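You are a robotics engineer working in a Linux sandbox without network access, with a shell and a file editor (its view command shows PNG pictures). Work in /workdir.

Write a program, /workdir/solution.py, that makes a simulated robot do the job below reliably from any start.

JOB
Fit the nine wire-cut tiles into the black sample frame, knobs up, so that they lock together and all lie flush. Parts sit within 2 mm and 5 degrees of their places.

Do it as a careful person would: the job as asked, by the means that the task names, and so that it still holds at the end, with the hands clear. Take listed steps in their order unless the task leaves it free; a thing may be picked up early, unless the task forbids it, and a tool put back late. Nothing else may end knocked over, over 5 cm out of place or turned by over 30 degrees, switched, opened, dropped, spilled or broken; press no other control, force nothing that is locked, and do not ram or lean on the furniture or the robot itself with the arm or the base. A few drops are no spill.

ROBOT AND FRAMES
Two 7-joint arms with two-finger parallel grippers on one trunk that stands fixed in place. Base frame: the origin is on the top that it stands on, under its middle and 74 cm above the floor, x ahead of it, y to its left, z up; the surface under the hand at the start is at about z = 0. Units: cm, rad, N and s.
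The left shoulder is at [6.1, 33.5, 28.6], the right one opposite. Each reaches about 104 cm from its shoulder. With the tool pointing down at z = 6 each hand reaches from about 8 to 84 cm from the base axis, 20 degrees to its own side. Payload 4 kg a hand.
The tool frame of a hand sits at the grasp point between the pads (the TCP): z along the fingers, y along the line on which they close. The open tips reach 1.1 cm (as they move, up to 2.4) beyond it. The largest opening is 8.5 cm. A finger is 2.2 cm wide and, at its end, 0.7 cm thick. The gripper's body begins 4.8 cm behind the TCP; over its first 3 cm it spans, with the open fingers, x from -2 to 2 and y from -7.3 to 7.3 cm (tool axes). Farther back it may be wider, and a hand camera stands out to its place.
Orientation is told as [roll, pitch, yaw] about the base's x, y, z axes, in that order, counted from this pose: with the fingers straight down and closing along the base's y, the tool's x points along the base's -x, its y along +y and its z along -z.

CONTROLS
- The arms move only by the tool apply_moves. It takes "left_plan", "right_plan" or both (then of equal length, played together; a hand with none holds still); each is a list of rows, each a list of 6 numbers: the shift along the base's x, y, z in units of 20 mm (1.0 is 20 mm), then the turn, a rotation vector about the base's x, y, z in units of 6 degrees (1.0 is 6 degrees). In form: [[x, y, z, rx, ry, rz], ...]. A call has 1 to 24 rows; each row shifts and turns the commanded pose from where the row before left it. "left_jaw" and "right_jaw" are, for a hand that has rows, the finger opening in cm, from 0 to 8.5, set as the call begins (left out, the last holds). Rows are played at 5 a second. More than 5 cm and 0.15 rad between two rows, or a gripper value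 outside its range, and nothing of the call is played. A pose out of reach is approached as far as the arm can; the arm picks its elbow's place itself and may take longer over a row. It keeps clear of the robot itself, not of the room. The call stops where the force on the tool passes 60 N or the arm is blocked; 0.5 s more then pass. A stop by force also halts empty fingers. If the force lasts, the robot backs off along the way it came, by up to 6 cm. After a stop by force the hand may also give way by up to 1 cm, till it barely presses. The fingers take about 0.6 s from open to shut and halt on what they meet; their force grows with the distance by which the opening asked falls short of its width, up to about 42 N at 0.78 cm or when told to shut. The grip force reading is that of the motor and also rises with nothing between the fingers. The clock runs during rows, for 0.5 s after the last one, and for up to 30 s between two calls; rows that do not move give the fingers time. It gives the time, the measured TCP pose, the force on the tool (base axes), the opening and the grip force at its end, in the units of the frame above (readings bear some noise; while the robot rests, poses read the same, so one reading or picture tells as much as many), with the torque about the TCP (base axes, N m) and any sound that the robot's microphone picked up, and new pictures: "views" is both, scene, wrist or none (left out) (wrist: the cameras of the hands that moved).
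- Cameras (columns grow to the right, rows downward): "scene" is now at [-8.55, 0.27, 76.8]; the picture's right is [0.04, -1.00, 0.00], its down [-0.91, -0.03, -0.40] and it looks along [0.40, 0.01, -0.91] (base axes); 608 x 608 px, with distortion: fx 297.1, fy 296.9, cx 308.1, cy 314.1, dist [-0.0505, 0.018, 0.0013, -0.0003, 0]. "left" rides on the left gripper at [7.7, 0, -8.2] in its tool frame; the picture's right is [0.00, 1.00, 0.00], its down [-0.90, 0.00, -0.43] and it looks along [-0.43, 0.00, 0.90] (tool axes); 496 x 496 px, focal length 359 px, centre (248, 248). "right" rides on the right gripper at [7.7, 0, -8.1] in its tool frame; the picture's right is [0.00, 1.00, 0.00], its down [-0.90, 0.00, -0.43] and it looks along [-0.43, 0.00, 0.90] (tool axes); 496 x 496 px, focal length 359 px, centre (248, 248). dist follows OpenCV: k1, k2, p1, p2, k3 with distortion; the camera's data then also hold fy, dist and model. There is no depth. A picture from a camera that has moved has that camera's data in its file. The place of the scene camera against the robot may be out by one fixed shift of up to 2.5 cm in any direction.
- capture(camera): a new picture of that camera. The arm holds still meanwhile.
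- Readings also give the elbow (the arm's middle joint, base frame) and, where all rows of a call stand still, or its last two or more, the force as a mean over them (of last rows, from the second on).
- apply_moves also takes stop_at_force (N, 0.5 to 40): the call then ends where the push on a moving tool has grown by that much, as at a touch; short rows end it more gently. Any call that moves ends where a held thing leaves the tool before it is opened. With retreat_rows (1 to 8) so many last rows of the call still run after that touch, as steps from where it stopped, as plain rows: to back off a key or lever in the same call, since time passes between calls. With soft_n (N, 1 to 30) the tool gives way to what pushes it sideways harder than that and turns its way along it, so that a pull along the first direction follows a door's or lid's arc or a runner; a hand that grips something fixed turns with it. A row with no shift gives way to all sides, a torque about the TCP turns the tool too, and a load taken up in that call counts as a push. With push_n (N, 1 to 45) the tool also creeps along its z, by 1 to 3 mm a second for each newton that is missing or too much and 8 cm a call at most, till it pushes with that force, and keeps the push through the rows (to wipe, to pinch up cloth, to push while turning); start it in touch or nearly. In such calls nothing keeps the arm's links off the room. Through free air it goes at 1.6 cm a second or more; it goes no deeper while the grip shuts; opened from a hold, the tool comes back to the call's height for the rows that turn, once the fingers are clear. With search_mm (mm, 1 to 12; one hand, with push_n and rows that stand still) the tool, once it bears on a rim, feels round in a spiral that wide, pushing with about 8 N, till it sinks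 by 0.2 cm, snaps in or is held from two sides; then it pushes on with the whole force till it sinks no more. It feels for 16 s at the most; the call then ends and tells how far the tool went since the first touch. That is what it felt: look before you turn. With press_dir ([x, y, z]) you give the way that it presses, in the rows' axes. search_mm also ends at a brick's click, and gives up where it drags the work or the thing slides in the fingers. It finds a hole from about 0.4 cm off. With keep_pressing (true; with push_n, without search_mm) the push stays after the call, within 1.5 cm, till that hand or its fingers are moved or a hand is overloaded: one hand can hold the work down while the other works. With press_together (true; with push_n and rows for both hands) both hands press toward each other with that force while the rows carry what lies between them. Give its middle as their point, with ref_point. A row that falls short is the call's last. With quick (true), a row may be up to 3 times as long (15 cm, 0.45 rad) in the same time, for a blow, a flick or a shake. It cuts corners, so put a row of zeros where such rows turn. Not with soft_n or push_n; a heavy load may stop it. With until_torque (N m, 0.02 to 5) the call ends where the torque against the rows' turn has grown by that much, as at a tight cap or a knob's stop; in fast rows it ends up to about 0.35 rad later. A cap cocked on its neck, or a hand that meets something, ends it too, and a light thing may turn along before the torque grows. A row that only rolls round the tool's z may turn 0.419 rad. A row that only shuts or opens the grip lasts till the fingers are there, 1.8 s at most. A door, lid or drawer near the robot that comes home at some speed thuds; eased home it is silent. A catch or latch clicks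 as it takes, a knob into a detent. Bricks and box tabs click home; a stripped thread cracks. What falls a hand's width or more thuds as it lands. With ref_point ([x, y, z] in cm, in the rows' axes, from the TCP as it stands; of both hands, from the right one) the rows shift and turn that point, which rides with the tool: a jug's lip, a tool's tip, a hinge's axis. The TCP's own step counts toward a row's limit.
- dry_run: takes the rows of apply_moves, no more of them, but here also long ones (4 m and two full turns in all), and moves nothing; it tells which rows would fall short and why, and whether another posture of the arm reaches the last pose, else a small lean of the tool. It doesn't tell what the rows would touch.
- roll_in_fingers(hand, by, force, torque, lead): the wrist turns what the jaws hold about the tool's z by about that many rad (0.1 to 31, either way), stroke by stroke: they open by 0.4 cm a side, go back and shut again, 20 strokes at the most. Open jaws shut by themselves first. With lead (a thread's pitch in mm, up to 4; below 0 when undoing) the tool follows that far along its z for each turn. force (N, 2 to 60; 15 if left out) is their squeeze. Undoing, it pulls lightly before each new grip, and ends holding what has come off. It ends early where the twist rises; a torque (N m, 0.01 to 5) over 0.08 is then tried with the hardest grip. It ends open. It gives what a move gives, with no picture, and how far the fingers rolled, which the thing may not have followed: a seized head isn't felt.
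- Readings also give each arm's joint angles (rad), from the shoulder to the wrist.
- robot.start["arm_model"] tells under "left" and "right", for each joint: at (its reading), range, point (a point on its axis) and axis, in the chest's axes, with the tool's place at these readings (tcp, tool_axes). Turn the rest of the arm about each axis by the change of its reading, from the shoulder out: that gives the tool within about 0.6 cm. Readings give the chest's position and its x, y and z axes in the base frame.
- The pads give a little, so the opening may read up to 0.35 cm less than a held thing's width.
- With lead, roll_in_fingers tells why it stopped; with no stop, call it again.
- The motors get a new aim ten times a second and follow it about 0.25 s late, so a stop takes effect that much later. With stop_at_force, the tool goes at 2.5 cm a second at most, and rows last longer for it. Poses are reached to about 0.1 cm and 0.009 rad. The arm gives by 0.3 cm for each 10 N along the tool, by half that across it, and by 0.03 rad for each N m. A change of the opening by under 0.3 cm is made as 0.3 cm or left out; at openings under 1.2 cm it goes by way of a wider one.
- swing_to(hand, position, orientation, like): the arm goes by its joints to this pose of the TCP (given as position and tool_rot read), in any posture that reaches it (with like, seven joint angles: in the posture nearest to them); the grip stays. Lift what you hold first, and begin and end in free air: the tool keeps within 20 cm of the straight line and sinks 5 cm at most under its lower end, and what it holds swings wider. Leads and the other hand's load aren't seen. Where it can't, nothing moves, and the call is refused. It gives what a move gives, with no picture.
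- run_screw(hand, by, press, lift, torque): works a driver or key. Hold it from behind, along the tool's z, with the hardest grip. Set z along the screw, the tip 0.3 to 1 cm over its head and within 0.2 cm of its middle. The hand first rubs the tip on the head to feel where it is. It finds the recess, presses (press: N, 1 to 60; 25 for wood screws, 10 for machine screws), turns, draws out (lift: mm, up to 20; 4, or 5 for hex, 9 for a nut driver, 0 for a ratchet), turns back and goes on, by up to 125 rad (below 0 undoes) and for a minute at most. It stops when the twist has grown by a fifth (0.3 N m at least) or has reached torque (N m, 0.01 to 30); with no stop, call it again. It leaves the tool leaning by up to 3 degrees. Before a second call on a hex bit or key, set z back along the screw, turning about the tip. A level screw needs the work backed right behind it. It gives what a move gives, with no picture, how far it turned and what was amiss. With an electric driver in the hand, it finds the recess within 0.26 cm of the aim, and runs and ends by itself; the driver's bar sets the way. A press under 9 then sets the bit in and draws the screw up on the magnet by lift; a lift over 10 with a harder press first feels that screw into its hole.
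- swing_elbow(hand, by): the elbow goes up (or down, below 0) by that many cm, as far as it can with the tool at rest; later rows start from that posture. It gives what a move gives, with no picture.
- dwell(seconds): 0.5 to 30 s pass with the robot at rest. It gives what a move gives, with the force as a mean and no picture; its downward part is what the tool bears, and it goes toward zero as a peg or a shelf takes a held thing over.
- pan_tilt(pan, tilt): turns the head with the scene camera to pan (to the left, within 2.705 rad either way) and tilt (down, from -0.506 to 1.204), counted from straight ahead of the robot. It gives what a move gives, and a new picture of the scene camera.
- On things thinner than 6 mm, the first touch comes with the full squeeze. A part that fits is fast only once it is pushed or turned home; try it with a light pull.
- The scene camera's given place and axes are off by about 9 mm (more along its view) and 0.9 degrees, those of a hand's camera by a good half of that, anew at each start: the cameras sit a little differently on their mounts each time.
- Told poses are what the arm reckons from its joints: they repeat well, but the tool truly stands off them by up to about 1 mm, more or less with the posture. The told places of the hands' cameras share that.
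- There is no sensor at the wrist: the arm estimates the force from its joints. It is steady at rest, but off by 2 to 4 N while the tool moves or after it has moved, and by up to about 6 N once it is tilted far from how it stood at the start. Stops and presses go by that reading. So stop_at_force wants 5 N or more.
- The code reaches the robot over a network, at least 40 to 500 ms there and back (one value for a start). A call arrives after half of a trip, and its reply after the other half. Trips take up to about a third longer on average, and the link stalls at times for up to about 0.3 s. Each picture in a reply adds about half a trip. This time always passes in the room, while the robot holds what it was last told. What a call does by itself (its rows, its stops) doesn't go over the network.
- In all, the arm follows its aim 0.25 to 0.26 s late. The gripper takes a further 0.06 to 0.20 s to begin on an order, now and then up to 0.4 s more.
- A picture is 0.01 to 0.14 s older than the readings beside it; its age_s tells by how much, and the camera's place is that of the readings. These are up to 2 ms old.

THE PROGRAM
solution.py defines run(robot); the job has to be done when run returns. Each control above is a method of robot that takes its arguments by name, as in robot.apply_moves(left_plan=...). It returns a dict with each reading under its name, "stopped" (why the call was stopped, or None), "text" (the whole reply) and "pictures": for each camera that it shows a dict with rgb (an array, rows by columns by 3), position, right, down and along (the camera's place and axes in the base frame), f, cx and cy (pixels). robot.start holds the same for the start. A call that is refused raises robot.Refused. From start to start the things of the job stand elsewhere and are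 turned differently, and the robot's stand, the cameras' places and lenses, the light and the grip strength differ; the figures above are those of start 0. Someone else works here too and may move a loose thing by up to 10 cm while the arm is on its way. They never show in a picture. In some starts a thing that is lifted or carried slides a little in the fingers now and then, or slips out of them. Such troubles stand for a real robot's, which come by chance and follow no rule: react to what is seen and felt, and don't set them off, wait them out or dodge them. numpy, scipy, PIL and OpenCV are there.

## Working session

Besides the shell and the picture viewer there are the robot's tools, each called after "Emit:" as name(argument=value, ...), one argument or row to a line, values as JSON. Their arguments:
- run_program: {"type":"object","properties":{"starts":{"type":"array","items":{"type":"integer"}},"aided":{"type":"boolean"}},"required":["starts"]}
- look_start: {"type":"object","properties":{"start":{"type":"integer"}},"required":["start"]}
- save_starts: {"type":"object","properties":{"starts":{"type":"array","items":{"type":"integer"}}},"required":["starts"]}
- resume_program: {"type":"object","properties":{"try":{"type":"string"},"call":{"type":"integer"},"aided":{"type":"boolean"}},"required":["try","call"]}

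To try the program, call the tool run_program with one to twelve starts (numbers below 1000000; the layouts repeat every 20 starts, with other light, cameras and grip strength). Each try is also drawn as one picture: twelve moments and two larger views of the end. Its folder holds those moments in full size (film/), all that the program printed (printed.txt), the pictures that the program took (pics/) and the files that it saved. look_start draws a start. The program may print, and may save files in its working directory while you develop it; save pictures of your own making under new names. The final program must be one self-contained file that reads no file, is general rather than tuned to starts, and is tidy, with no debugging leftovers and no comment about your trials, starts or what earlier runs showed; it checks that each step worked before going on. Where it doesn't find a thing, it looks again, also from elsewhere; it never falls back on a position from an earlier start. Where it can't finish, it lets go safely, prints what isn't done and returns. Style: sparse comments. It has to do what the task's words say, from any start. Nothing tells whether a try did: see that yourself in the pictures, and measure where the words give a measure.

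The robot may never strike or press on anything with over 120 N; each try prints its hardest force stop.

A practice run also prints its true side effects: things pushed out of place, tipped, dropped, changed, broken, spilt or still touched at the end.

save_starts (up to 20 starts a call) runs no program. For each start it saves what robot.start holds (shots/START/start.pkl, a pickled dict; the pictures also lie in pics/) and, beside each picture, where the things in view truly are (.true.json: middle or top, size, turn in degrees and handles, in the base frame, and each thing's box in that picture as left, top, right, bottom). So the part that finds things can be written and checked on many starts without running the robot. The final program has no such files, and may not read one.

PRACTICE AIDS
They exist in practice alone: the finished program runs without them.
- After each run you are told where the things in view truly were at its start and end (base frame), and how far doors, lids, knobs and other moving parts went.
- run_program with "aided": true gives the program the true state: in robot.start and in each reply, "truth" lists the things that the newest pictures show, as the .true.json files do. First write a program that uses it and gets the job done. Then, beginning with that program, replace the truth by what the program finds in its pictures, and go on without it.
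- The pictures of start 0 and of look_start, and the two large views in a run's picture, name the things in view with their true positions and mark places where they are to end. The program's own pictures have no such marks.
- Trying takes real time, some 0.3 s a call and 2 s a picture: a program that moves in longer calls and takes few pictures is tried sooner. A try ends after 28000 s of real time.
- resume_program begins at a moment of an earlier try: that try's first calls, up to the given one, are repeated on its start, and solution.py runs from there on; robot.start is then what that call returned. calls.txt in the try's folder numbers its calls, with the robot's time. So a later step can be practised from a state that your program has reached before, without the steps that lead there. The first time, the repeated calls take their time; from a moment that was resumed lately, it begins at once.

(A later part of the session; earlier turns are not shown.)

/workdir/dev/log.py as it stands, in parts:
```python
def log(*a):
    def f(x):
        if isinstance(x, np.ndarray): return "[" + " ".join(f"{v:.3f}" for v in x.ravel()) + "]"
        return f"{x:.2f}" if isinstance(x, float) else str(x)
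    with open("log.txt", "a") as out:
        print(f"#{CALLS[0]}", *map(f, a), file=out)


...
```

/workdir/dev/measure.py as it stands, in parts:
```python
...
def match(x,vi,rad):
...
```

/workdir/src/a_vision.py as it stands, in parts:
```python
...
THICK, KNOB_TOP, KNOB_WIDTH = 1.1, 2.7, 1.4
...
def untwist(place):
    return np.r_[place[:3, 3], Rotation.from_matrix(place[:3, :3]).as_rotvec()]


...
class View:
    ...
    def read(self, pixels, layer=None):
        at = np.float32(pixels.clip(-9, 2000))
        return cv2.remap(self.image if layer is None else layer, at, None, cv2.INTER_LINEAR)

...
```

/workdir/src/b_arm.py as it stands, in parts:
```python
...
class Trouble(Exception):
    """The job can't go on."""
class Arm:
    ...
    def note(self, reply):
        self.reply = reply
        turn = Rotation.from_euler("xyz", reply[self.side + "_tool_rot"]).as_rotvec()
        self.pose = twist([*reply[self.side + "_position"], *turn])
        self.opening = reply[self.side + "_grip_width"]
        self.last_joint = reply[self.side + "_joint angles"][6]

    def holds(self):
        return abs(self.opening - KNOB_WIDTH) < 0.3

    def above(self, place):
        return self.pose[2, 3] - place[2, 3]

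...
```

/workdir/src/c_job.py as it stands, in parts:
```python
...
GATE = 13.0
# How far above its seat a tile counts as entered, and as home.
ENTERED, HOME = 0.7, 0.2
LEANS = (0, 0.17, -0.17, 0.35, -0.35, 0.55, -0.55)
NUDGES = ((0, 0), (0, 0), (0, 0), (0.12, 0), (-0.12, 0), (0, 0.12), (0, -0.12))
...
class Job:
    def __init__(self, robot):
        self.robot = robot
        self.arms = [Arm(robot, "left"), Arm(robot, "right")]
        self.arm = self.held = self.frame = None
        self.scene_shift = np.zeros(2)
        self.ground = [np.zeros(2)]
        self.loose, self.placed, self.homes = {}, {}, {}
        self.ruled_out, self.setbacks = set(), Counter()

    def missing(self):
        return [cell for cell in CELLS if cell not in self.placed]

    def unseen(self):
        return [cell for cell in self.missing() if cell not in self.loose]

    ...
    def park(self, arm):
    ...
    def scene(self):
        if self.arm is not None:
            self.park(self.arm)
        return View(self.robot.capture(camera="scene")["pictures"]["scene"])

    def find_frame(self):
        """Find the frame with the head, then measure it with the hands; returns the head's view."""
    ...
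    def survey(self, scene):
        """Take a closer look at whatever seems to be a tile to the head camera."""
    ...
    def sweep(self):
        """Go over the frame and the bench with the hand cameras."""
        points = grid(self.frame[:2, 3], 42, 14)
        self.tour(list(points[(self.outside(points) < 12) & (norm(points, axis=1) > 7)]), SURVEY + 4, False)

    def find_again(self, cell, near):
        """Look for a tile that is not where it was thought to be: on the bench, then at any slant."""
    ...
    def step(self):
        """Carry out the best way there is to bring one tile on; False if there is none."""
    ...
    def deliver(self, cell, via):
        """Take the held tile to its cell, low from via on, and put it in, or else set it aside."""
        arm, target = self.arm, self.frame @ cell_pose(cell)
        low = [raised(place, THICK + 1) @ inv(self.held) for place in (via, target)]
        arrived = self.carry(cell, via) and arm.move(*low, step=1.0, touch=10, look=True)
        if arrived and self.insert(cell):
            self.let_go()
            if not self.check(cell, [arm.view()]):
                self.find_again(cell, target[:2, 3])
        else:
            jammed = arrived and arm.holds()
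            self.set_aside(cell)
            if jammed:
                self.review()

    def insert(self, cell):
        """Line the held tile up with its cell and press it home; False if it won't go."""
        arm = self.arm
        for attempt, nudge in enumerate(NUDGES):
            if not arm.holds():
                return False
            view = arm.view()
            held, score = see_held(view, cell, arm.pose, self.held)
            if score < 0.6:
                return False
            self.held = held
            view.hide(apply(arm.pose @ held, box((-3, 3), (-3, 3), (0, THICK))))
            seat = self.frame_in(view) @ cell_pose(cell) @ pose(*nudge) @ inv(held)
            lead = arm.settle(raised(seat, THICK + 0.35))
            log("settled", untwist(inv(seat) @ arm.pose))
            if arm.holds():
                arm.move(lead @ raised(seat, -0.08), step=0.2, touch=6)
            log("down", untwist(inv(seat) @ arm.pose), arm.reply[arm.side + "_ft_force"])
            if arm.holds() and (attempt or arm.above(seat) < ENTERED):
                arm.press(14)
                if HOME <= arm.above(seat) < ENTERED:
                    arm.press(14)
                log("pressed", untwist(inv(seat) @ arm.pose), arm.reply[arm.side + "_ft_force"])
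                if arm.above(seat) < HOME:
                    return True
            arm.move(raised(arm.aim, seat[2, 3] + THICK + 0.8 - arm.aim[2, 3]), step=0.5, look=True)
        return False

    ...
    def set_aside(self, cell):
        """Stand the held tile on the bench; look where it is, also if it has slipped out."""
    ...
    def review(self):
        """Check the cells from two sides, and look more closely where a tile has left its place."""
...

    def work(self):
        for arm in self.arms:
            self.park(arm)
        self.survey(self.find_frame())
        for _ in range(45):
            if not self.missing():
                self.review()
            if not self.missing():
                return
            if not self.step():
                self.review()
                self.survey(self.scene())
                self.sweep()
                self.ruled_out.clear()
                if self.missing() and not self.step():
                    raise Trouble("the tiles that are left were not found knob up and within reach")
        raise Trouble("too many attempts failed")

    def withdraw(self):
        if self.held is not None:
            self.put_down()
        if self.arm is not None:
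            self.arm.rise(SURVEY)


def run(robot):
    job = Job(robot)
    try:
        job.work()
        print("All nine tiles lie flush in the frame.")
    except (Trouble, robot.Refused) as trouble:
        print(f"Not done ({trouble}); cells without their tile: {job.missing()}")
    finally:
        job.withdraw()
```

```bash
cd /workdir; cat src/a_vision.py
```

```text
"""Fit nine interlocking tiles into the sample frame, guided by the hand cameras.

Poses are 4x4 matrices in cm. A hand's pose has z up along the gripper and its camera toward -x.
"""
import itertools
import math
from collections import Counter

import cv2
import numpy as np
from numpy.linalg import inv, norm
from scipy.optimize import least_squares
from scipy.sparse import coo_matrix
from scipy.sparse.csgraph import dijkstra
from scipy.spatial import cKDTree
from scipy.spatial.transform import Rotation

PITCH, TILE_BEVEL, FRAME_BEVEL = 4.41, 0.04, 0.1
THICK, KNOB_TOP, KNOB_WIDTH = 1.1, 2.7, 1.4
FLOOR, RIM, FRAME_HALF = 0.8, 1.9, 8.92
CELLS = list(itertools.product((-1, 0, 1), repeat=2))
SIDES = np.array([[1.0, 0], [0, 1], [-1, 0], [0, -1]])
EAST, NORTH, WEST, SOUTH = range(4)

# The cut: half profiles as (along the side, outward), and each tab's cell, side and offset.
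SQUARE = [(0.45, 0), (0.45, 0.70)]
DOVETAIL = [(0.38, 0), (0.71, 0.70)]
TEE = [(0.32, 0), (0.32, 0.35), (0.68, 0.35), (0.68, 0.75)]
ROUND = [(0.32, 0), (0.32, 0.13), (0.58, 0.38), (0.58, 0.60), (0.29, 0.82)]
TABS = [
    ((-1, -1), SOUTH, ROUND, 0.9), ((-1, -1), EAST, DOVETAIL, -0.5),
    ((0, -1), NORTH, SQUARE, -0.5),
    ((1, -1), WEST, TEE, -0.5), ((1, -1), NORTH, ROUND, 0.5),
    ((-1, 0), SOUTH, TEE, 0),
    ((0, 0), WEST, ROUND, 0), ((0, 0), EAST, DOVETAIL, 0.5),
    ((1, 0), EAST, TEE, -0.9), ((1, 0), NORTH, SQUARE, 0),
    ((-1, 1), SOUTH, DOVETAIL, 0), ((-1, 1), WEST, SQUARE, -0.9),
    ((0, 1), SOUTH, TEE, -0.5), ((0, 1), WEST, SQUARE, 0.5),
    ((1, 1), NORTH, DOVETAIL, -0.9), ((1, 1), WEST, ROUND, -0.5),
]

# An edge counts only where the camera sees its wall at a slope within these bounds.
ANY, AWAY, TOWARD = (-99, 99), (-99, 0.02), (0.02, 99)
WELL_TOWARD, NOT_FAR_AWAY = (0.15, 99), (-0.35, 99)

# How far a fit may move from its guess: x, y, z and the turns about them.
LEVEL = np.array([1, 1, 0.05, 0.003, 0.003, 0.2])
PERCHED = np.array([1, 1, 0.1, 0.03, 0.03, 0.2])
FREE = np.array([1, 1, 1, 0.2, 0.2, 0.2])
KNOWN = np.array([0.1, 0.1, 0.015, 0.002, 0.002, 0.005])
FLUSH = np.array([0.1, 0.1, 0.005, 0.002, 0.002, 0.03])
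FIRM = np.array([0.03, 0.05, 0.02, 0.005, 0.005, 0.01])
SAGGED = np.array([0.03, 0.05, 0.5, 0.005, 0.01, 0.01])
SLID = np.array([0.3, 0.05, 0.5, 0.02, 0.15, 0.05])


def pose(x=0.0, y=0.0, z=0.0, yaw=0.0, pitch=0.0):
    return twist([x, y, z, 0, 0, yaw]) @ twist([0, 0, 0, 0, pitch, 0])


def twist(v):
    place = np.eye(4)
    place[:3, :3] = Rotation.from_rotvec(v[3:]).as_matrix()
    place[:3, 3] = v[:3]
    return place


def untwist(place):
    return np.r_[place[:3, 3], Rotation.from_matrix(place[:3, :3]).as_rotvec()]


def apply(place, points):
    return np.asarray(points, float) @ place[:3, :3].T + place[:3, 3]


def raised(place, by):
    return pose(z=by) @ place


def heading(place):
    return math.atan2(place[1, 0] - place[0, 1], place[0, 0] + place[1, 1])


def tilt(place):
    return math.acos(np.clip(place[2, 2], -1, 1))


def wrap(angle):
    return (angle + math.pi) % math.tau - math.pi


def box(xs, ys, zs):
    return np.array(list(itertools.product(xs, ys, zs)), float)


def grid(centre, half, step):
    axis = np.arange(-half, half + 0.01, step)
    return np.array(list(itertools.product(axis, axis))) + centre


def turned(place, yaw):
    """A pose turned on the spot to a heading."""
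    result = pose(yaw=yaw - heading(place)) @ place
    result[:3, 3] = place[:3, 3]
    return result


def quarter_turns(place):
    return [place @ pose(yaw=k * math.pi / 2) for k in range(4)]


def cell_pose(cell):
    return pose(cell[0] * PITCH, cell[1] * PITCH, FLOOR)


def outline(cell, half, tabs=TABS):
    """Anticlockwise outline of the square about a cell, with the tabs and sockets on it."""
    centre = np.array(cell) * PITCH
    corners = []
    for side, out in enumerate(SIDES):
        along = SIDES[(side + 1) % 4]
        corners.append(half * (out - along))
        for owner, way, profile, offset in tabs:
            root = (owner + SIDES[way] / 2) * PITCH + abs(SIDES[way - 1]) * offset - centre
            if way % 2 == side % 2 and abs(root @ out - half) < 0.01 and abs(root @ along) < half:
                whole = [(-u, v) for u, v in profile] + profile[::-1]
                corners += [root + u * along + v * SIDES[way] for u, v in whole]
    return np.array(corners)


def grown(corners, by):
    run = np.roll(corners, -1, 0) - corners
    after = run[:, ::-1] * [1, -1] / norm(run, axis=1)[:, None]
    before = np.roll(after, 1, 0)
    return corners + by * (after + before) / (1 + (after * before).sum(1))[:, None]


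def octagon(half, chamfer):
    return np.array([half * SIDES[s] + k * (half - chamfer) * SIDES[(s + 1) % 4]
                     for s in range(4) for k in (-1, 1)])


def edge_points(corners, z, step, facing=ANY, bright=0, shortest=0.25):
    """Rows of x, y, z, direction, facing and bright (1: brighter inside) along an outline."""
    rows = []
    for a, b in zip(corners, np.roll(corners, -1, 0)):
        length = norm(b - a)
        if length >= shortest:
            way, count = (b - a) / length, max(1, round((length - 0.16) / step))
            for at in 0.08 + (length - 0.16) * (np.arange(count) + 0.5) / count:
                rows.append([*(a + at * way), z, *way, *facing, bright])
    return np.array(rows)


class Model:
    """A body's edges, the tops of knobs that may hide them, and how many points a view must show."""

    def __init__(self, *edges, knobs=(), least=20):
        self.edges = np.vstack(edges)
        self.knobs, self.least = knobs, least


def tile_edges(wall, z, step, bright=0):
    """A tile's top edges; toward the camera, the lower edge of its bevel is the one that shows."""
    return np.vstack([edge_points(grown(wall, -TILE_BEVEL), z, step, AWAY, bright),
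                      edge_points(wall, z - TILE_BEVEL, step, TOWARD, bright)])


def tile_model(cell, tabs=TABS, foot=False):
    wall = outline(cell, PITCH / 2, tabs)
    edges = [tile_edges(wall, THICK, 0.12),
             edge_points(octagon(KNOB_WIDTH / 2, 0.3), KNOB_TOP - 0.12, 0.15, AWAY)]
    if foot:
        edges.append(edge_points(grown(wall, -TILE_BEVEL), 0.06, 0.15, WELL_TOWARD, shortest=0.6))
    return Model(*edges, knobs=[(0, 0, KNOB_TOP)], least=25 if foot else 130)


def rim_edges(wall, step):
    """Both edges of the bevel on a wall of the frame."""
    lower = [edge_points(wall, RIM - FRAME_BEVEL, step, facing) for facing in (AWAY, WELL_TOWARD)]
    return np.vstack([*lower, edge_points(grown(wall, -FRAME_BEVEL), RIM, step, NOT_FAR_AWAY)])


OUTLINES = {cell: grown(outline(cell, PITCH / 2), -0.015) for cell in CELLS}
BLANK = tile_model((0, 0), tabs=())
TILES = {cell: tile_model(cell) for cell in CELLS}
HELD = {cell: tile_model(cell, foot=True) for cell in CELLS}
SEATED = {cell: Model(tile_edges(wall, THICK, 0.12, bright=1), knobs=[(0, 0, KNOB_TOP)])
          for cell, wall in OUTLINES.items()}
KNOB = Model(edge_points(octagon(KNOB_WIDTH / 2, 0.3), KNOB_TOP - 0.12, 0.08, AWAY),
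             edge_points(octagon(KNOB_WIDTH / 2, 0.3), THICK, 0.08, TOWARD))
POCKET = outline((0, 0), 1.5 * PITCH)[::-1]
OUTSIDE = octagon(FRAME_HALF, 0.86)
FRAME_SHAPE = Model(edge_points(POCKET, RIM - FRAME_BEVEL, 0.3, AWAY, shortest=1),
                    edge_points(POCKET, FLOOR, 0.3, WELL_TOWARD, shortest=1),
                    edge_points(OUTSIDE, RIM - FRAME_BEVEL, 0.3, AWAY))
SOCKETS = Model([row for row in rim_edges(POCKET, 0.1) if abs(row[:2]).max() > 1.5 * PITCH + 0.2])


def frame_model(placed):
    """The frame's top edges, with the tiles that lie in it (their poses by cell)."""
    pocket, tiles = rim_edges(POCKET, 0.25), []
    for cell, place in placed.items():
        middle = place[:2, 3]
        pocket = pocket[abs(pocket[:, :2] - middle).max(1) > PITCH / 2 + 0.95]
        tiles.append(tile_edges(OUTLINES[cell] @ place[:2, :2].T + middle, RIM, 0.25, bright=1))
    return Model(rim_edges(OUTSIDE, 0.25), pocket, *tiles,
                 knobs=[(*place[:2, 3], FLOOR + KNOB_TOP) for place in placed.values()])


EMPTY_FRAME = frame_model({})


class View:
    """A picture with its camera; mount corrects the camera's told pose."""

    def __init__(self, picture, mount=np.eye(4)):
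        axes = np.array([picture[k] for k in ("right", "down", "along")], float).T
        self.told = twist([*picture["position"], *Rotation.from_matrix(axes).as_rotvec()])
        self.pose = self.told @ mount
        self.focal = np.array([picture["f"], picture.get("fy", picture["f"])])
        self.centre = np.array([picture["cx"], picture["cy"]]) - 0.5
        self.radial = picture.get("dist", (0, 0))[:2]
        self.image = cv2.GaussianBlur(np.float32(picture["rgb"]), (0, 0), 0.7)
        self.grain = np.median(norm(self.image[2:] - self.image[:-2], axis=2)) / 2
        self.free = np.zeros(self.image.shape[:2], np.uint8)
        self.free[3:-3, 3:-3] = 1

    def project(self, points):
        local = (points - self.pose[:3, 3]) @ self.pose[:3, :3]
        flat = local[..., :2] / np.maximum(local[..., 2:], 0.1)
        r2 = np.minimum((flat ** 2).sum(-1, keepdims=True), 3)
        return self.centre + self.focal * flat * (1 + self.radial[0] * r2 + self.radial[1] * r2 ** 2)

    def read(self, pixels, layer=None):
        at = np.float32(pixels.clip(-9, 2000))
        return cv2.remap(self.image if layer is None else layer, at, None, cv2.INTER_LINEAR)

    def hide(self, points):
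        hull = cv2.convexHull(np.int32(self.project(points)))
        cv2.fillConvexPoly(self.free, hull, 0)
        cv2.polylines(self.free, [hull], True, 0, 5)

    def hide_fingers(self, hand, opening):
        gap = opening / 2
        pad = box((-1.1, 1.1), (gap, gap + 0.75), (-2.4, 1.5))
        knuckle = box((-1.4, 1.4), (gap, gap + 2.4), (1.4, 3))
        back = np.vstack([box((-0.8, 0.8), (gap, gap + 1.4), (-1.2,)), knuckle * [0.6, 1, 1]])
        link = np.vstack([knuckle, box((-2, 2), (0, 7.3), (5,))])
        for part, mirror in itertools.product((pad, back, link), (1, -1)):
            self.hide(apply(hand, part * [1, mirror, 1]))

    def flatten(self, plane, half, res):
        """The picture as it lies on a plane, where that is in sight, and the grid's coordinates."""
        axis = np.arange(-half, half, 1 / res)
        x, y = np.meshgrid(axis, axis)
        pixels = self.project(apply(plane, np.dstack([x, y, 0 * x])))
        return self.read(pixels), self.read(pixels, self.free), axis


def trace(view, model, place, radius):
    """The model's points in sight, their normals in the picture and the way to the nearest edge."""
    points, way, facing, bright = np.split(model.edges, [3, 5, 7], axis=1)
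    eye = apply(inv(place), view.pose[:3, 3])
    ray = (eye - points)[:, :2] / (eye[2] - points[:, 2:])
    slope = ray[:, 0] * way[:, 1] - ray[:, 1] * way[:, 0]
    keep = (facing[:, 0] < slope) & (slope <= facing[:, 1])
    for x, y, top in model.knobs:
        to_knob, below = [x, y] - points[:, :2], top - points[:, 2]
        rise = ((to_knob * ray).sum(1) / ((ray ** 2).sum(1) + 1e-9)).clip(0, below)
        keep &= (norm(to_knob - ray * rise[:, None], axis=1) > 0.95) | (below < 0.3)
    pixels = view.project(apply(place, points))
    keep &= view.read(pixels[None], view.free)[0] > 0
    points, way, bright, pixels = points[keep], way[keep], bright[keep], pixels[keep]
    if not keep.any():
        return points, pixels, pixels, np.zeros(0)
    along = view.project(apply(place, points + 0.01 * np.c_[way, 0 * bright])) - pixels
    along /= norm(along, axis=1)[:, None]
    normal = along[:, ::-1] * [-1, 1]
    steps = np.arange(-radius - 1, radius + 1.1, 0.5)
    line = pixels[:, None] + steps[:, None] * normal[:, None]
    profile = sum(view.read(line + k * along[:, None]) for k in (-1, 0, 1)) / 3
    change = profile[:, 2:] - profile[:, :-2]
    strength = norm(change, axis=2) * ((bright == 0) | (change.sum(2) < 0))
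    before, middle, after = strength[:, :-2], strength[:, 1:-1], strength[:, 2:]
    peak = (middle >= before) & (middle > after) & (middle > 1.5 + 1.5 * view.grain)
    merit = peak * np.sqrt(middle) * np.exp(-(steps[2:-2] / radius) ** 2)
    best = np.arange(len(points)), merit.argmax(1)
    bend = np.minimum(before[best] - 2 * middle[best] + after[best], -1e-6)
    offset = steps[2:-2][best[1]] + 0.25 * (before[best] - after[best]) / bend
    return points, pixels, normal, np.where(peak[best], offset, np.inf)


def support(views, model, place):
    """The share of the model's visible edge points that lie on an edge of the pictures."""
    offsets = np.concatenate([trace(view, model, place, 2.5)[3] for view in views])
    return np.exp(-(offsets / 1.3) ** 4).sum() / max(len(offsets), model.least * len(views))


def fit(views, model, guess, spread, radii=(5, 3, 2, 2), pivot=None, start=np.zeros(6)):
    """Move a model from its guessed pose onto the edges; spread counts in the pivot's axes."""
    pivot = guess if pivot is None else pivot
    local, v = inv(pivot) @ guess, np.array(start, float)
    for radius in radii:
        place = pivot @ twist(v) @ local
        nudged = [pivot @ twist(v + 1e-4 * unit) @ local for unit in np.eye(6)]
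        slopes, offsets = [], []
        for view in views:
            points, pixels, normal, offset = trace(view, model, place, radius)
            found = np.isfinite(offset)
            slopes.append(np.array([((view.project(apply(p, points)) - pixels) * normal).sum(1)
                                    for p in nudged]).T[found] / 1e-4)
            offsets.append(offset[found])
        slopes, offsets, step = np.vstack(slopes), np.concatenate(offsets), np.zeros(6)
        for scale in (radius / 2, radius / 3, radius / 4):
            weight = 1 / (1 + ((offsets - slopes @ step) / scale) ** 2) / (radius / 2) ** 2
            step = np.linalg.solve(slopes.T @ (slopes * weight[:, None]) + np.diag(spread ** -2.0),
                                   slopes.T @ (weight * offsets) - v / spread ** 2)
        v += step
    return pivot @ twist(v) @ local


def best_fit(view, model, guess, starts, *terms):
    """The support and pose of the best of the fits from several starts."""
    fits = [fit([view], model, guess, *terms, start=start) for start in starts]
    return max(((support([view], model, place), place) for place in fits), key=lambda f: f[0])


def spot_frame(view, around, half):
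    """Score and rough pose (up to quarter turns) of a light square in a dark border."""
    res = 3
    plane = pose(*around, 1.3)
    image, seen, axis = view.flatten(plane, half + 11, res)
    shade = np.log(image.mean(2) + 10)
    shade[seen == 0] = np.median(shade[seen > 0]) if seen.any() else 0
    x, y = np.meshgrid(*[np.arange(-11 * res, 11 * res + 1) / res] * 2)
    best = (0, plane)
    for yaw in np.radians(np.arange(0, 90, 3)):
        c, s = math.cos(yaw), math.sin(yaw)
        ring = np.maximum(abs(c * x + s * y), abs(c * y - s * x))
        pattern = np.select([ring < 5, ring < 1.5 * PITCH, ring < FRAME_HALF, ring < 10.5],
                            [0.3, 1, -1.2, 0.4], 0)
        scores = cv2.matchTemplate(shade, np.float32(pattern), cv2.TM_CCOEFF_NORMED)
        _, score, _, (col, row) = cv2.minMaxLoc(scores)
        if score > best[0]:
            best = score, pose(*around) @ pose(axis[col] + 11, axis[row] + 11, 0, yaw)
    return best


def spot_tiles(view, plane, half, res=5):
    """Scores and rough poses of squares with a dark knob that stand on a plane, best first."""
    image, seen, axis = view.flatten(plane @ pose(z=THICK), half, res)
    tops = view.flatten(plane @ pose(z=KNOB_TOP - 0.2), half, res)[0]
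    image = cv2.GaussianBlur(image, (0, 0), 0.7)
    slope = (cv2.Sobel(image, -1, 1, 0) + 1j * cv2.Sobel(image, -1, 0, 1)) / 8
    field = (slope ** 2).sum(2)
    field *= cv2.erode(seen, np.ones((5, 5))) / (abs(field) + 25)
    size = math.ceil(3.2 * res)
    yaws, scores = np.radians(np.arange(0, 90, 7.5)), []
    sides = BLANK.edges[BLANK.edges[:, 2] == THICK]
    for yaw in yaws:
        at = (sides[:, 0] + 1j * sides[:, 1]) * np.exp(1j * yaw) * res + size * (1 + 1j)
        kernel = np.zeros((2 * size + 1,) * 2, complex)
        np.add.at(kernel, (np.int32(at.imag.round()), np.int32(at.real.round())),
                  -((sides[:, 3] + 1j * sides[:, 4]) * np.exp(1j * yaw)) ** 2 / len(sides))
        scores.append(sum(cv2.filter2D(np.float32(part(field)), -1, np.float32(part(kernel)))
                          for part in (np.real, np.imag)))
    reach = np.hypot(*np.meshgrid(*[np.arange(-size, size + 1) / res] * 2))
    knob, plate = [cv2.filter2D(layer.mean(2), -1, np.float32(mask / mask.sum())) + 5
                   for layer, mask in ((tops, reach < 0.5), (image, abs(reach - 1.6) < 0.4))]
    score = np.max(scores, 0) + 0.4 * np.clip(np.log(plate / knob) / 0.5 - 1, -1, 0)
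    peaks = np.argwhere((score == cv2.dilate(score, np.ones((3 * res,) * 2))) & (score > 0.25))
    turn = yaws[np.argmax(scores, 0)]
    spots = [(score[r, c], plane @ pose(axis[c], axis[r], 0, turn[r, c])) for r, c in peaks]
    return sorted(spots, key=lambda spot: -spot[0])


def identify(views, guess, spread):
    """Which tile stands at a rough pose: its cell, pose, support and lead over the next reading."""
    square = fit(views, BLANK, guess, spread, (6, 4, 3))
    turns = quarter_turns(square)
    readings = sorted(((support(views, TILES[cell], place), cell, k)
                       for cell in CELLS for k, place in enumerate(turns)), reverse=True)
    refined = []
    for _, cell, k in readings[:3]:
        place = fit(views, TILES[cell], turns[k], spread, (3, 2, 2))
        refined.append((support(views, TILES[cell], place), cell, place))
    (score, cell, place), (second, _, _), _ = sorted(refined, key=lambda r: -r[0])
    return cell, place, score, score - second


def locate(views, cell, near, others):
    """The pose of a tile that lies near a point at any height and slant, or None."""
    planes = [(pose(*near, z), 14) for z in (0, FLOOR, RIM)]
    planes += [(pose(*at, 1.3, k * math.tau / 8, slant), 5.5)
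               for at in grid(near, 4, 4) for k in range(8) for slant in (0.3, 0.6)]
    model, readings = TILES[cell], []

    def vacant(place):
        return all(norm((place - other)[:3, 3]) > 1.5 for other in others)

    for view in views:
        spots = [spot for plane, half in planes for spot in spot_tiles(view, plane, half)
                 if vacant(spot[1])]
        fits = [fit([view], model, guess, FREE, (8, 6, 4, 3, 2))
                for _, rough in sorted(spots, key=lambda spot: -spot[0])[:30]
                for guess in quarter_turns(rough)]
        for place in sorted(fits, key=lambda place: -support([view], model, place))[:5]:
            place = fit(views, model, place, FREE, (10, 6, 4, 3, 2, 2))
            if -0.3 < place[2, 3] < 4 and vacant(place) and support(views, KNOB, place) > 0.4:
                readings.append((support(views, model, place), place))
    score, place = max(readings, key=lambda reading: reading[0], default=(0, None))
    log("locate", cell, score, None if place is None else np.r_[place[:3, 3], tilt(place)])
    return place if score > 0.7 else None


def see_held(view, cell, hand, held):
    """A held tile's pose in the hand and its support, whether or not it has slid."""
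    model, pivot = HELD[cell], hand @ pose(z=0.6 - TIP)
    place = fit([view], model, hand @ held, FIRM, (3, 2, 2), pivot)
    score = support([view], model, place)
    for spread, shifts, pitches in ((SAGGED, (0,), (0,)), (SLID, (0, -0.3, 0.3), (0, -0.2, 0.2))):
        if score < 0.85:
            starts = [(x, 0, z, 0, by, 0) for x, z, by in box(shifts, (0, -0.3, -0.6, -0.9), pitches)]
            rival, slid = best_fit(view, model, hand @ held, starts, spread, (6, 4, 3, 2, 2), pivot)
            if rival > score + 0.08:
                score, place = rival, slid
    log("held", untwist(inv(pivot) @ place @ inv(hand @ held) @ pivot), score)
    return inv(hand) @ place, score


def see_frame(view, around, half, known=None):
    """The frame's pose in a view of all of it, or None."""
    score, rough = spot_frame(view, around, half)
    if score < 0.25:
        return None
    place = fit([view], FRAME_SHAPE, rough, FREE * [1, 1, 1, 0.1, 0.1, 1], (10, 8, 6, 4, 3))
    turns = [fit([view], EMPTY_FRAME, guess, FREE, (3, 2, 2)) for guess in quarter_turns(place)]
    if known is not None:
        place = min(turns, key=lambda p: abs(wrap(heading(p) - heading(known))))
    else:
        second, first = sorted((support([view], SOCKETS, p), k) for k, p in enumerate(turns))[2:]
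        if first[0] - second[0] < 0.15:
            return None
        place = turns[first[1]]
    return place if support([view], EMPTY_FRAME, place) > 0.5 else None


def calibrate(sightings):
    """Mount correction and frame pose, from pairs of a view and the frame as seen in it."""
    def errors(v):
        top = pose(v[6], v[7], RIM, v[8])
        misses = [untwist(inv(top) @ view.told @ twist(v[:6]) @ inv(view.pose) @ seen @ pose(z=RIM))
                  / [0.04, 0.04, 0.05, 0.006, 0.006, 0.002] for view, seen in sightings]
        return np.r_[np.ravel(misses), v[:3] / 0.5, v[3:6] / 0.01]

    first = sightings[0][1]
    v = least_squares(errors, np.r_[np.zeros(6), first[:2, 3], heading(first)], loss="soft_l1").x
    log("misfit", float(np.sqrt(np.mean(errors(v)[:-6] ** 2))))
    return twist(v[:6]), pose(v[6], v[7], 0, v[8])
```

```bash
cd /workdir; cat dev/build.sh dev/final.py dev/log.py dev/summ.sh dev/stats.py dev/inject_lane.py; ls runs | tail -30; ls runs/020_start123
```

```text
cd /workdir && cat src/a_vision.py src/b_arm.py src/c_job.py dev/log.py > solution.py && python3 -m pyflakes solution.py 2>/dev/null; python3 -c "import solution"; date
"""Builds the clean solution: src/*.py without log calls."""
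import ast
s = "".join(open(f"/workdir/src/{n}.py").read() for n in ("a_vision", "b_arm", "c_job"))
drop = set()
for node in ast.walk(ast.parse(s)):
    if isinstance(node, ast.Expr) and isinstance(node.value, ast.Call) and getattr(node.value.func, "id", "") == "log":
        drop |= set(range(node.lineno, node.end_lineno + 1))
out = "".join(l for i, l in enumerate(s.splitlines(True), 1) if i not in drop and "# dev" not in l)
ast.parse(out)
open("/workdir/dev/clean.py", "w").write(out)
print(len(out.splitlines()), "lines; longest", max(map(len, out.splitlines())))


def log(*a):
    def f(x):
        if isinstance(x, np.ndarray): return "[" + " ".join(f"{v:.3f}" for v in x.ravel()) + "]"
        return f"{x:.2f}" if isinstance(x, float) else str(x)
    with open("log.txt", "a") as out:
        print(f"#{CALLS[0]}", *map(f, a), file=out)


CALLS = [0]
class Counted:
    def __init__(self, robot): self._r = robot
    def __getattr__(self, k):
        v = getattr(self._r, k)
        if k in ("start", "Refused"): return v
        def call(**kw):
            r = v(**kw); CALLS[0] += 1
            extra = [l for l in r["text"].split("\n") if not (k == "swing_elbow" and "approached as far" in l) and not l.startswith(("time_s", "left_", "right_", "chest", "head", "every row", "taken")) and "joints allow" not in l]
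            if r.get("pictures") or k in ("apply_moves", "swing_elbow"):
                import pickle
                q = dict(r, kw=kw, n=CALLS[0], pictures={c: dict(p, rgb=cv2.imencode(".png", p["rgb"])[1]) for c, p in r["pictures"].items()})
                with open("replies.pkl", "ab") as out: pickle.dump(q, out)
            if extra: log("   !", k, " | ".join(extra).split("; the commanded")[0][:300])
            return r
        return call
_run = run
def run(robot):
    _run(Counted(robot))
for r in /workdir/runs/$1*; do echo "== $(basename $r) $(cat $r/printed.txt | tail -2 | cut -c1-200) | plans $(grep -c plan $r/log.txt) downs $(grep -c ' down ' $r/log.txt)"; grep -E "aside|failed|ruled|locate|left the|False|out of reach|blocked|passed" $r/log.txt | cut -c1-150 | head -${2:-14}; done
import sys,glob,re,numpy as np
np.set_printoptions(precision=3,suppress=True,linewidth=200)
D={}
for pre in sys.argv[1:]:
  for f in glob.glob(f'/workdir/runs/{pre}*/log.txt'):
    for l in open(f):
        w=l.split()
        if w[1] in('peek','gripped','held','frame','settled','down','pressed','check','low'):
            v=np.array(re.search(r'\[(.*?)\]',l)[1].split(),float); t=[float(x) for x in l.split(']')[-1].split()]
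            D.setdefault(w[1],[]).append(np.r_[v,t])
        if w[1]=='spot': D.setdefault('spot',[]).append([float(x) for x in w[-2:]])
for k,d in D.items():
    d=np.array(d); print(k,len(d)); print('  med',np.median(d,0)); print('  p5 ',np.percentile(d,5,0)); print('  p95',np.percentile(d,95,0))
    if k in('check','gripped','held','frame'): print('  min',d.min(0)[6:])
s=np.array(D['spot']); print(np.histogram(s[:,0],[0,.5,.7,.8,.85,.9,.95,1.01])[0], np.histogram(s[s[:,0]>.9,1],[-1,.01,.02,.03,.04,.06,1])[0])
_rng=[None]; _count=Counter(); _deliver=Job.deliver
def _dropping(self, cell, via):
    arm=self.arm; target=self.frame @ cell_pose(cell)
    if _rng[0] is None: _rng[0]=np.random.default_rng(int(abs(self.frame[0,3]*1e4+self.frame[1,3]*1e3)))
    if _count[cell]>=1 or norm((via-target)[:2,3])<1: return _deliver(self,cell,via)
    _count[cell]+=1
    if not self.carry(cell,via): return self.set_aside(cell)
    low=[raised(place, THICK + 1) @ inv(self.held) for place in (via, target)]
    rows=arm.rows(low,0.5,0.14)
    at=arm.aim[:3,3]+2*np.cumsum(np.array(rows)[:,:3],0)
    r=np.abs(apply(inv(self.frame),at)[:,:2]).max(1)
    k=int(np.argmax(r<_rng[0].uniform(8,11.8)))
    k=max(3,min(k-1,len(rows)-2))
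    for i in range(0,k,24): self.robot.apply_moves(**{arm.side+"_plan":rows[:k][i:i+24]})
    arm.note(self.robot.apply_moves(**{arm.side+"_plan":rows[k:k+2],arm.side+"_jaw":2.2}))
    arm.aim=arm.pose
    log("INJECT",cell,apply(inv(self.frame),arm.pose[:3,3]))
    arm.move(raised(arm.aim,2)); arm.move(jaw=0,rest=3); arm.move(raised(arm.aim,-1))
    self.set_aside(cell)
Job.deliver=_dropping
017_start47
018_start100
018_start101
018_start102
018_start103
018_start104
018_start105
018_start106
018_start107
018_start108
018_start109
018_start110
018_start111
019_start100
019_start112
019_start113
020_start114
020_start115
020_start116
020_start117
020_start118
020_start119
020_start120
020_start121
020_start122
020_start123
020_start124
020_start125
021_start123
022_start123
calls.txt
film.png
log.txt
printed.txt
solution.py
```

```bash
cd /workdir; for r in runs/020*; do echo "$(basename $r) plans $(grep -c ' plan ' $r/log.txt) downs $(grep -c ' down ' $r/log.txt) aside $(grep -c aside $r/log.txt) locate $(grep -c locate $r/log.txt) passed $(grep -c 'passed' $r/log.txt) left $(grep -c 'left the' $r/log.txt) $(tail -1 $r/calls.txt | cut -c1-60)"; done; grep -n "" runs/020_start123/log.txt | sed -n 20,90p | cut -c1-220
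```

```text
020_start114 plans 10 downs 9 aside 1 locate 0 passed 0 left 1 256 456.5 s apply_moves
020_start115 plans 9 downs 12 aside 0 locate 0 passed 0 left 0 247 445.3 s apply_moves
020_start116 plans 12 downs 9 aside 1 locate 0 passed 0 left 1 287 518.3 s apply_moves
020_start117 plans 11 downs 10 aside 2 locate 0 passed 0 left 2 284 555.1 s apply_moves
020_start118 plans 10 downs 9 aside 1 locate 0 passed 0 left 1 253 467.0 s apply_moves
020_start119 plans 14 downs 9 aside 5 locate 1 passed 0 left 5 320 567.1 s apply_moves
020_start120 plans 9 downs 9 aside 0 locate 0 passed 0 left 0 219 398.1 s apply_moves
020_start121 plans 12 downs 9 aside 2 locate 0 passed 0 left 2 272 534.4 s apply_moves
020_start122 plans 9 downs 9 aside 0 locate 0 passed 0 left 0 241 515.8 s apply_moves
020_start123 plans 45 downs 206 aside 38 locate 7 passed 2 left 9 2666 3960.9 s apply_moves
020_start124 plans 9 downs 9 aside 0 locate 0 passed 0 left 0 242 430.8 s apply_moves
020_start125 plans 12 downs 11 aside 3 locate 0 passed 0 left 3 298 515.5 s apply_moves
20:#56 spot (1, -1) [26.291 -11.969] 52.22 1.00 0.12
21:#56 spot (0, 0) [27.293 -21.941] 2.94 1.00 0.10
22:#59 spot (1, -1) [26.196 -11.913] 52.10 1.00 0.11
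23:#59 spot (-1, 1) [15.190 -17.707] -48.66 1.00 0.15
24:#59 spot (0, 0) [27.198 -21.830] 2.96 1.00 0.10
25:#59 spot (0, -1) [18.122 7.103] -19.23 0.49 0.01
26:#63 spot (1, 1) [18.904 8.660] 165.32 1.00 0.11
27:#63 spot (-1, 1) [27.268 21.641] 171.19 0.61 0.07
28:#63 spot (1, 0) [31.867 31.326] 34.86 0.73 0.05
29:#65 miss [0.168 0.140 -0.030 0.000 0.004 -0.002]
30:#65 spot (-1, 0) [20.555 32.046] 5.55 0.98 0.13
31:#65 spot (0, -1) [28.181 21.955] -10.43 1.00 0.12
32:#65 spot (1, 0) [32.555 32.026] 34.76 1.00 0.10
33:#66 plan (0, 0) left 2 0 True 1.26 -0.74 gate [13.000 0.000] 0.00 
34:#71 miss [-0.122 0.097 -0.044 -0.000 -0.004 -0.001]
35:#71 peek (0, 0) (0, 0) [-0.172 -0.088 -0.088 -0.000 -0.002 -0.002] 0.99
36:#74 gripped 1.39 [0.027 -0.041 -0.007 -0.000 0.001 -0.004] 0.91
37:#78    ! apply_moves stops so far: 1, the hardest at 60 N | stopped in row 11 (left hand): the force on the tool passed its limit at 60 N (the readings are from after the stop)
38:#78 aside (0, 0) 1.51 [34.520 -2.690 6.810]
39:#79    ! apply_moves stops so far: 1, the hardest at 60 N
40:#80    ! apply_moves stops so far: 1, the hardest at 60 N
41:#81    ! apply_moves stops so far: 1, the hardest at 60 N
42:#82    ! apply_moves stops so far: 1, the hardest at 60 N
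43:#83    ! apply_moves stops so far: 1, the hardest at 60 N
44:#84    ! apply_moves stops so far: 1, the hardest at 60 N
45:#86    ! apply_moves stops so far: 1, the hardest at 60 N
46:#87    ! apply_moves stops so far: 1, the hardest at 60 N
47:#87 spot (1, -1) [26.160 -11.959] 52.19 1.00 0.11
48:#87 spot (0, 0) [15.288 -17.787] -142.20 0.57 0.00
49:#89    ! apply_moves stops so far: 1, the hardest at 60 N
50:#90    ! apply_moves stops so far: 1, the hardest at 60 N
51:#91    ! apply_moves stops so far: 1, the hardest at 60 N
52:#92    ! apply_moves stops so far: 1, the hardest at 60 N
53:#94    ! apply_moves stops so far: 1, the hardest at 60 N
54:#95    ! apply_moves stops so far: 1, the hardest at 60 N
55:#96    ! apply_moves stops so far: 1, the hardest at 60 N
56:#97    ! apply_moves stops so far: 1, the hardest at 60 N
57:#98    ! apply_moves stops so far: 1, the hardest at 60 N
58:#98 miss [0.090 -0.195 -0.040 0.003 0.000 0.000]
59:#98 locate (0, 0) 0 None
60:#99    ! apply_moves stops so far: 1, the hardest at 60 N
61:#100    ! apply_moves stops so far: 1, the hardest at 60 N
62:#101    ! apply_moves stops so far: 1, the hardest at 60 N
63:#102    ! apply_moves stops so far: 1, the hardest at 60 N
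64:#103    ! apply_moves stops so far: 1, the hardest at 60 N
65:#104    ! apply_moves stops so far: 1, the hardest at 60 N
66:#105    ! apply_moves stops so far: 1, the hardest at 60 N
67:#107    ! apply_moves stops so far: 1, the hardest at 60 N
68:#108    ! apply_moves stops so far: 1, the hardest at 60 N
69:#109    ! apply_moves stops so far: 1, the hardest at 60 N
70:#110    ! apply_moves stops so far: 1, the hardest at 60 N
71:#112    ! apply_moves stops so far: 1, the hardest at 60 N
72:#113    ! apply_moves stops so far: 1, the hardest at 60 N
73:#114    ! apply_moves stops so far: 1, the hardest at 60 N
74:#114 locate (0, 0) 0 None
75:#116    ! apply_moves stops so far: 1, the hardest at 60 N
76:#117    ! apply_moves stops so far: 1, the hardest at 60 N
77:#118    ! apply_moves stops so far: 1, the hardest at 60 N
78:#118 miss [-0.085 0.059 0.110 -0.002 0.002 0.002]
79:#120    ! apply_moves stops so far: 1, the hardest at 60 N
80:#121    ! apply_moves stops so far: 1, the hardest at 60 N
81:#122    ! apply_moves stops so far: 1, the hardest at 60 N
82:#122 locate (0, 0) 0 None
83:#124    ! apply_moves stops so far: 1, the hardest at 60 N
84:#125    ! apply_moves stops so far: 1, the hardest at 60 N
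85:#126    ! apply_moves stops so far: 1, the hardest at 60 N
86:#128    ! apply_moves stops so far: 1, the hardest at 60 N
87:#129    ! apply_moves stops so far: 1, the hardest at 60 N
88:#130    ! apply_moves stops so far: 1, the hardest at 60 N
89:#130 locate (0, 0) 0 None
90:#132    ! apply_moves stops so far: 1, the hardest at 60 N
```

```bash
cd /workdir && cp -r src dev/src_020 && python3 - <<'EOF'
import re
p='src/b_arm.py'; s=open(p).read()
s=s.replace('''        self.opening = reply[self.side + "_grip_width"]
''','''        self.opening, self.squeeze = reply[self.side + "_grip_width"], reply[self.side + "_grip_force"]
''')
s=s.replace('''        return abs(self.opening - KNOB_WIDTH) < 0.3
''','''        return abs(self.opening - KNOB_WIDTH) < 0.3 and self.squeeze > 8
''')
open(p,'w').write(s)

p='src/c_job.py'; s=open(p).read()
s=s.replace('''        self.ruled_out, self.setbacks = set(), Counter()
''','''        self.ruled_out, self.setbacks, self.jams = set(), Counter(), 0
''')
s=s.replace('''            jammed = arrived and arm.holds()
            self.set_aside(cell)
            if jammed:
                self.review()
''','''            jammed = arm.holds()
            self.set_aside(cell)
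            if jammed:
                self.jams += 1
                self.review()
''')
s=s.replace('''            log("down", untwist(inv(seat) @ arm.pose), arm.reply[arm.side + "_ft_force"])
''','''            log("down", untwist(inv(seat) @ arm.pose), arm.reply[arm.side + "_ft_force"])
            if arm.above(seat) > BLOCKED:
                return False
''')
s=s.replace('''# How far above its seat a tile counts as entered, and as home.
ENTERED, HOME = 0.7, 0.2
''','''# How far above its seat a tile counts as blocked, as entered and as home.
BLOCKED, ENTERED, HOME = 1.6, 0.7, 0.2
''')
old=s[s.index("    def work(self):"):s.index("    def withdraw(self):")]
new='''    def search(self):
        """Look in the frame and all over the bench for the tiles that aren't accounted for."""
        self.review()
        for cell in self.unseen():
            if cell in self.homes:
                self.find_again(cell, self.frame[:2, 3])
        if self.unseen():
            self.survey(self.scene())
        self.sweep()

    def work(self):
        for arm in self.arms:
            self.park(arm)
        self.survey(self.find_frame())
        lost = set()
        for _ in range(45):
            if not self.missing():
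                self.review()
            if not self.missing():
                return
            if self.jams > 5:
                raise Trouble("the tiles keep jamming")
            if set(self.unseen()) - lost:
                self.search()
            lost = set(self.unseen())
            if self.missing() and not self.step():
                self.search()
                self.ruled_out.clear()
                if self.missing() and not self.step():
                    raise Trouble("the tiles that are left were not found knob up and within reach")
        raise Trouble("too many attempts failed")

'''
s=s.replace(old,new)
s=s.replace('''    except (Trouble, robot.Refused) as trouble:
        print(f"Not done ({trouble}); cells without their tile: {job.missing()}")
    finally:
        job.withdraw()
''','''    except Exception as trouble:
        print(f"Not done ({trouble}); cells without their tile: {job.missing()}")
    job.withdraw()
''')
open(p,'w').write(s)
EOF
diff -r dev/src_020 src; sed -i 's/"head", "every row", "taken")/"head", "every row", "taken", "stops so far")/' dev/log.py; sh dev/build.sh
grep -h "spot\|plan" runs/020_start1{14,15,16,17,18,19,20,21,22,24,25}/log.txt | head -0
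python3 - <<'EOF'
# were all nine tiles seen before the first plan in earlier runs?
import glob,re
for f in sorted(glob.glob('/workdir/runs/0[12]*/log.txt')):
    seen=set()
    for l in open(f):
        if ' plan ' in l: break
        m=re.match(r'#\d+ spot (\(.*?\)) \[.*\] \S+ (\S+) (\S+)',l)
        if m and float(m[2])>0.9 and float(m[3])>0.03: seen.add(m[1])
    if len(seen)!=9: print(f,len(seen))
EOF
```

```text
diff -r dev/src_020/b_arm.py src/b_arm.py
27c27
<         self.opening = reply[self.side + "_grip_width"]
---
>         self.opening, self.squeeze = reply[self.side + "_grip_width"], reply[self.side + "_grip_force"]
31c31
<         return abs(self.opening - KNOB_WIDTH) < 0.3
---
>         return abs(self.opening - KNOB_WIDTH) < 0.3 and self.squeeze > 8
diff -r dev/src_020/c_job.py src/c_job.py
10,11c10,11
< # How far above its seat a tile counts as entered, and as home.
< ENTERED, HOME = 0.7, 0.2
---
> # How far above its seat a tile counts as blocked, as entered and as home.
> BLOCKED, ENTERED, HOME = 1.6, 0.7, 0.2
35c35
<         self.ruled_out, self.setbacks = set(), Counter()
---
>         self.ruled_out, self.setbacks, self.jams = set(), Counter(), 0
435c435
<             jammed = arrived and arm.holds()
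---
>             jammed = arm.holds()
437a438
>                 self.jams += 1
457a459,460
>             if arm.above(seat) > BLOCKED:
>                 return False
516a520,529
>     def search(self):
>         """Look in the frame and all over the bench for the tiles that aren't accounted for."""
>         self.review()
>         for cell in self.unseen():
>             if cell in self.homes:
>                 self.find_again(cell, self.frame[:2, 3])
>         if self.unseen():
>             self.survey(self.scene())
>         self.sweep()
> 
520a534
>         lost = set()
526,529c540,546
<             if not self.step():
<                 self.review()
<                 self.survey(self.scene())
<                 self.sweep()
---
>             if self.jams > 5:
>                 raise Trouble("the tiles keep jamming")
>             if set(self.unseen()) - lost:
>                 self.search()
>             lost = set(self.unseen())
>             if self.missing() and not self.step():
>                 self.search()
547c564
<     except (Trouble, robot.Refused) as trouble:
---
>     except Exception as trouble:
549,550c566
<     finally:
<         job.withdraw()
---
>     job.withdraw()
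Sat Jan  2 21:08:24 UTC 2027
/workdir/runs/010_start1/log.txt 0
/workdir/runs/010_start2/log.txt 0
/workdir/runs/010_start3/log.txt 0
/workdir/runs/010_start6/log.txt 0
/workdir/runs/015_start29/log.txt 8
/workdir/runs/017_start46/log.txt 8
/workdir/runs/018_start106/log.txt 8
/workdir/runs/018_start109/log.txt 8
```

```bash
cd /workdir && python3 - <<'EOF'
p='src/c_job.py'; s=open(p).read()
s=s.replace('''        if self.unseen():
            self.survey(self.scene())
        self.sweep()
''','''        self.survey(self.scene())
        self.sweep()
''')
open(p,'w').write(s)
EOF
sh dev/build.sh; for r in 015_start29 017_start46 018_start106 018_start109; do echo $r; grep -E " spot | plan " runs/$r/log.txt | awk '/plan/{print $1,$2,$3,$4} /spot/{k=$3$4; if($(NF-1)>0.9 && !(k in s)){s[k]=1; print}}' | cut -c1-80 | tr '\n' ';'; echo; done
```

```text
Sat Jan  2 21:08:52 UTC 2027
015_start29
#35 spot (-1, 0) [44.323 20.376] 147.77 0.99 0.10;#35 spot (1, 0) [51.884 8.376] 124.59 0.99 0.15;#37 spot (0, 1) [25.662 15.836] -164.67 0.99 0.13;#39 spot (1, 1) [34.456 35.926] 34.34 1.00 0.08;#41 spot (0, -1) [17.616 -4.071] 13.04 0.99 0.11;#46 spot (-1, 1) [22.752 -33.235] -85.60 0.99 0.10;#46 spot (0, 0) [32.621 -28.173] 157.09 0.99 0.10;#48 spot (-1, -1) [52.541 -33.778] -18.85 1.00 0.12;#49 plan (0, 0);#60 plan (0, 0);#71 plan (0, -1);#93 plan (0, -1);#105 plan (0, 0);#122 plan (0, 0);#135 plan (0, 1);#150 spot (1, -1) [56.874 -2.388] 65.68 0.96 0.08;#155 plan (0, 1);#171 plan (-1, 0);#191 plan (-1, 0);#203 plan (1, -1);#214 plan (1, 0);#235 plan (1, 0);#249 plan (-1, -1);#270 plan (-1, -1);#285 plan (1, -1);#298 plan (1, -1);#316 plan (1, 1);#336 plan (1, 1);#351 plan (1, 1);#367 plan (-1, 1);#387 plan (-1, 1);
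017_start46
#56 spot (-1, 0) [30.135 29.624] 72.01 1.00 0.15;#58 spot (1, 1) [40.642 5.924] 178.94 0.99 0.13;#58 spot (-1, -1) [41.198 21.888] 41.14 1.00 0.09;#61 spot (-1, 1) [43.922 -3.963] 65.45 1.00 0.12;#63 spot (1, -1) [23.274 -2.817] 25.15 1.00 0.14;#63 spot (0, 1) [10.593 -4.801] -29.92 1.00 0.12;#65 spot (0, 0) [17.370 -15.937] 47.93 1.00 0.11;#69 spot (1, 0) [8.230 12.644] -14.25 1.00 0.15;#75 plan (1, -1);#100 plan (1, 1);#116 plan (0, 0);#134 plan (-1, 1);#157 plan (-1, 0);#176 plan (0, 1);#203 plan (1, 0);#220 plan (-1, -1);#245 spot (0, -1) [22.204 45.119] -34.63 1.00 0.09;#246 plan (0, -1);
018_start106
#56 spot (-1, 0) [30.040 29.637] 71.64 1.00 0.13;#58 spot (-1, -1) [41.164 21.947] 41.00 1.00 0.10;#60 spot (1, 1) [40.574 6.059] 178.72 0.99 0.13;#65 spot (-1, 1) [43.776 -3.977] 65.24 0.98 0.11;#69 spot (1, -1) [23.109 -2.767] 24.91 1.00 0.13;#69 spot (0, 1) [10.435 -4.686] -29.96 1.00 0.09;#69 spot (0, 0) [17.206 -15.879] 47.76 1.00 0.11;#72 spot (1, 0) [8.154 12.740] -14.57 1.00 0.15;#73 plan (1, -1);#86 plan (1, 1);#104 plan (0, 0);#122 plan (1, -1);#136 plan (-1, 1);#162 plan (-1, 0);#179 plan (0, 1);#202 plan (1, 0);#228 plan (-1, -1);#254 spot (0, -1) [22.141 45.137] -34.92 1.00 0.09;#255 plan (0, -1);
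018_start109
#51 spot (0, -1) [17.627 -4.181] 12.83 1.00 0.11;#54 spot (0, 1) [25.729 15.805] -164.80 0.99 0.12;#54 spot (-1, 0) [44.524 20.265] 147.55 1.00 0.10;#57 spot (1, 0) [51.911 8.320] 124.54 0.99 0.15;#57 spot (-1, -1) [56.704 -2.506] 155.21 0.95 0.06;#61 spot (0, 0) [32.619 -28.107] 156.60 0.99 0.10;#64 spot (-1, 1) [22.735 -33.106] -86.19 1.00 0.13;#73 spot (1, 1) [34.495 35.966] 34.66 0.99 0.08;#74 plan (0, 0);#92 plan (0, 1);#110 plan (-1, 0);#131 plan (1, 0);#151 plan (0, -1);#166 plan (1, 1);#186 plan (-1, -1);#204 plan (-1, 1);#235 spot (1, -1) [56.684 -2.426] 65.22 1.00 0.13;#236 plan (1, -1);
```

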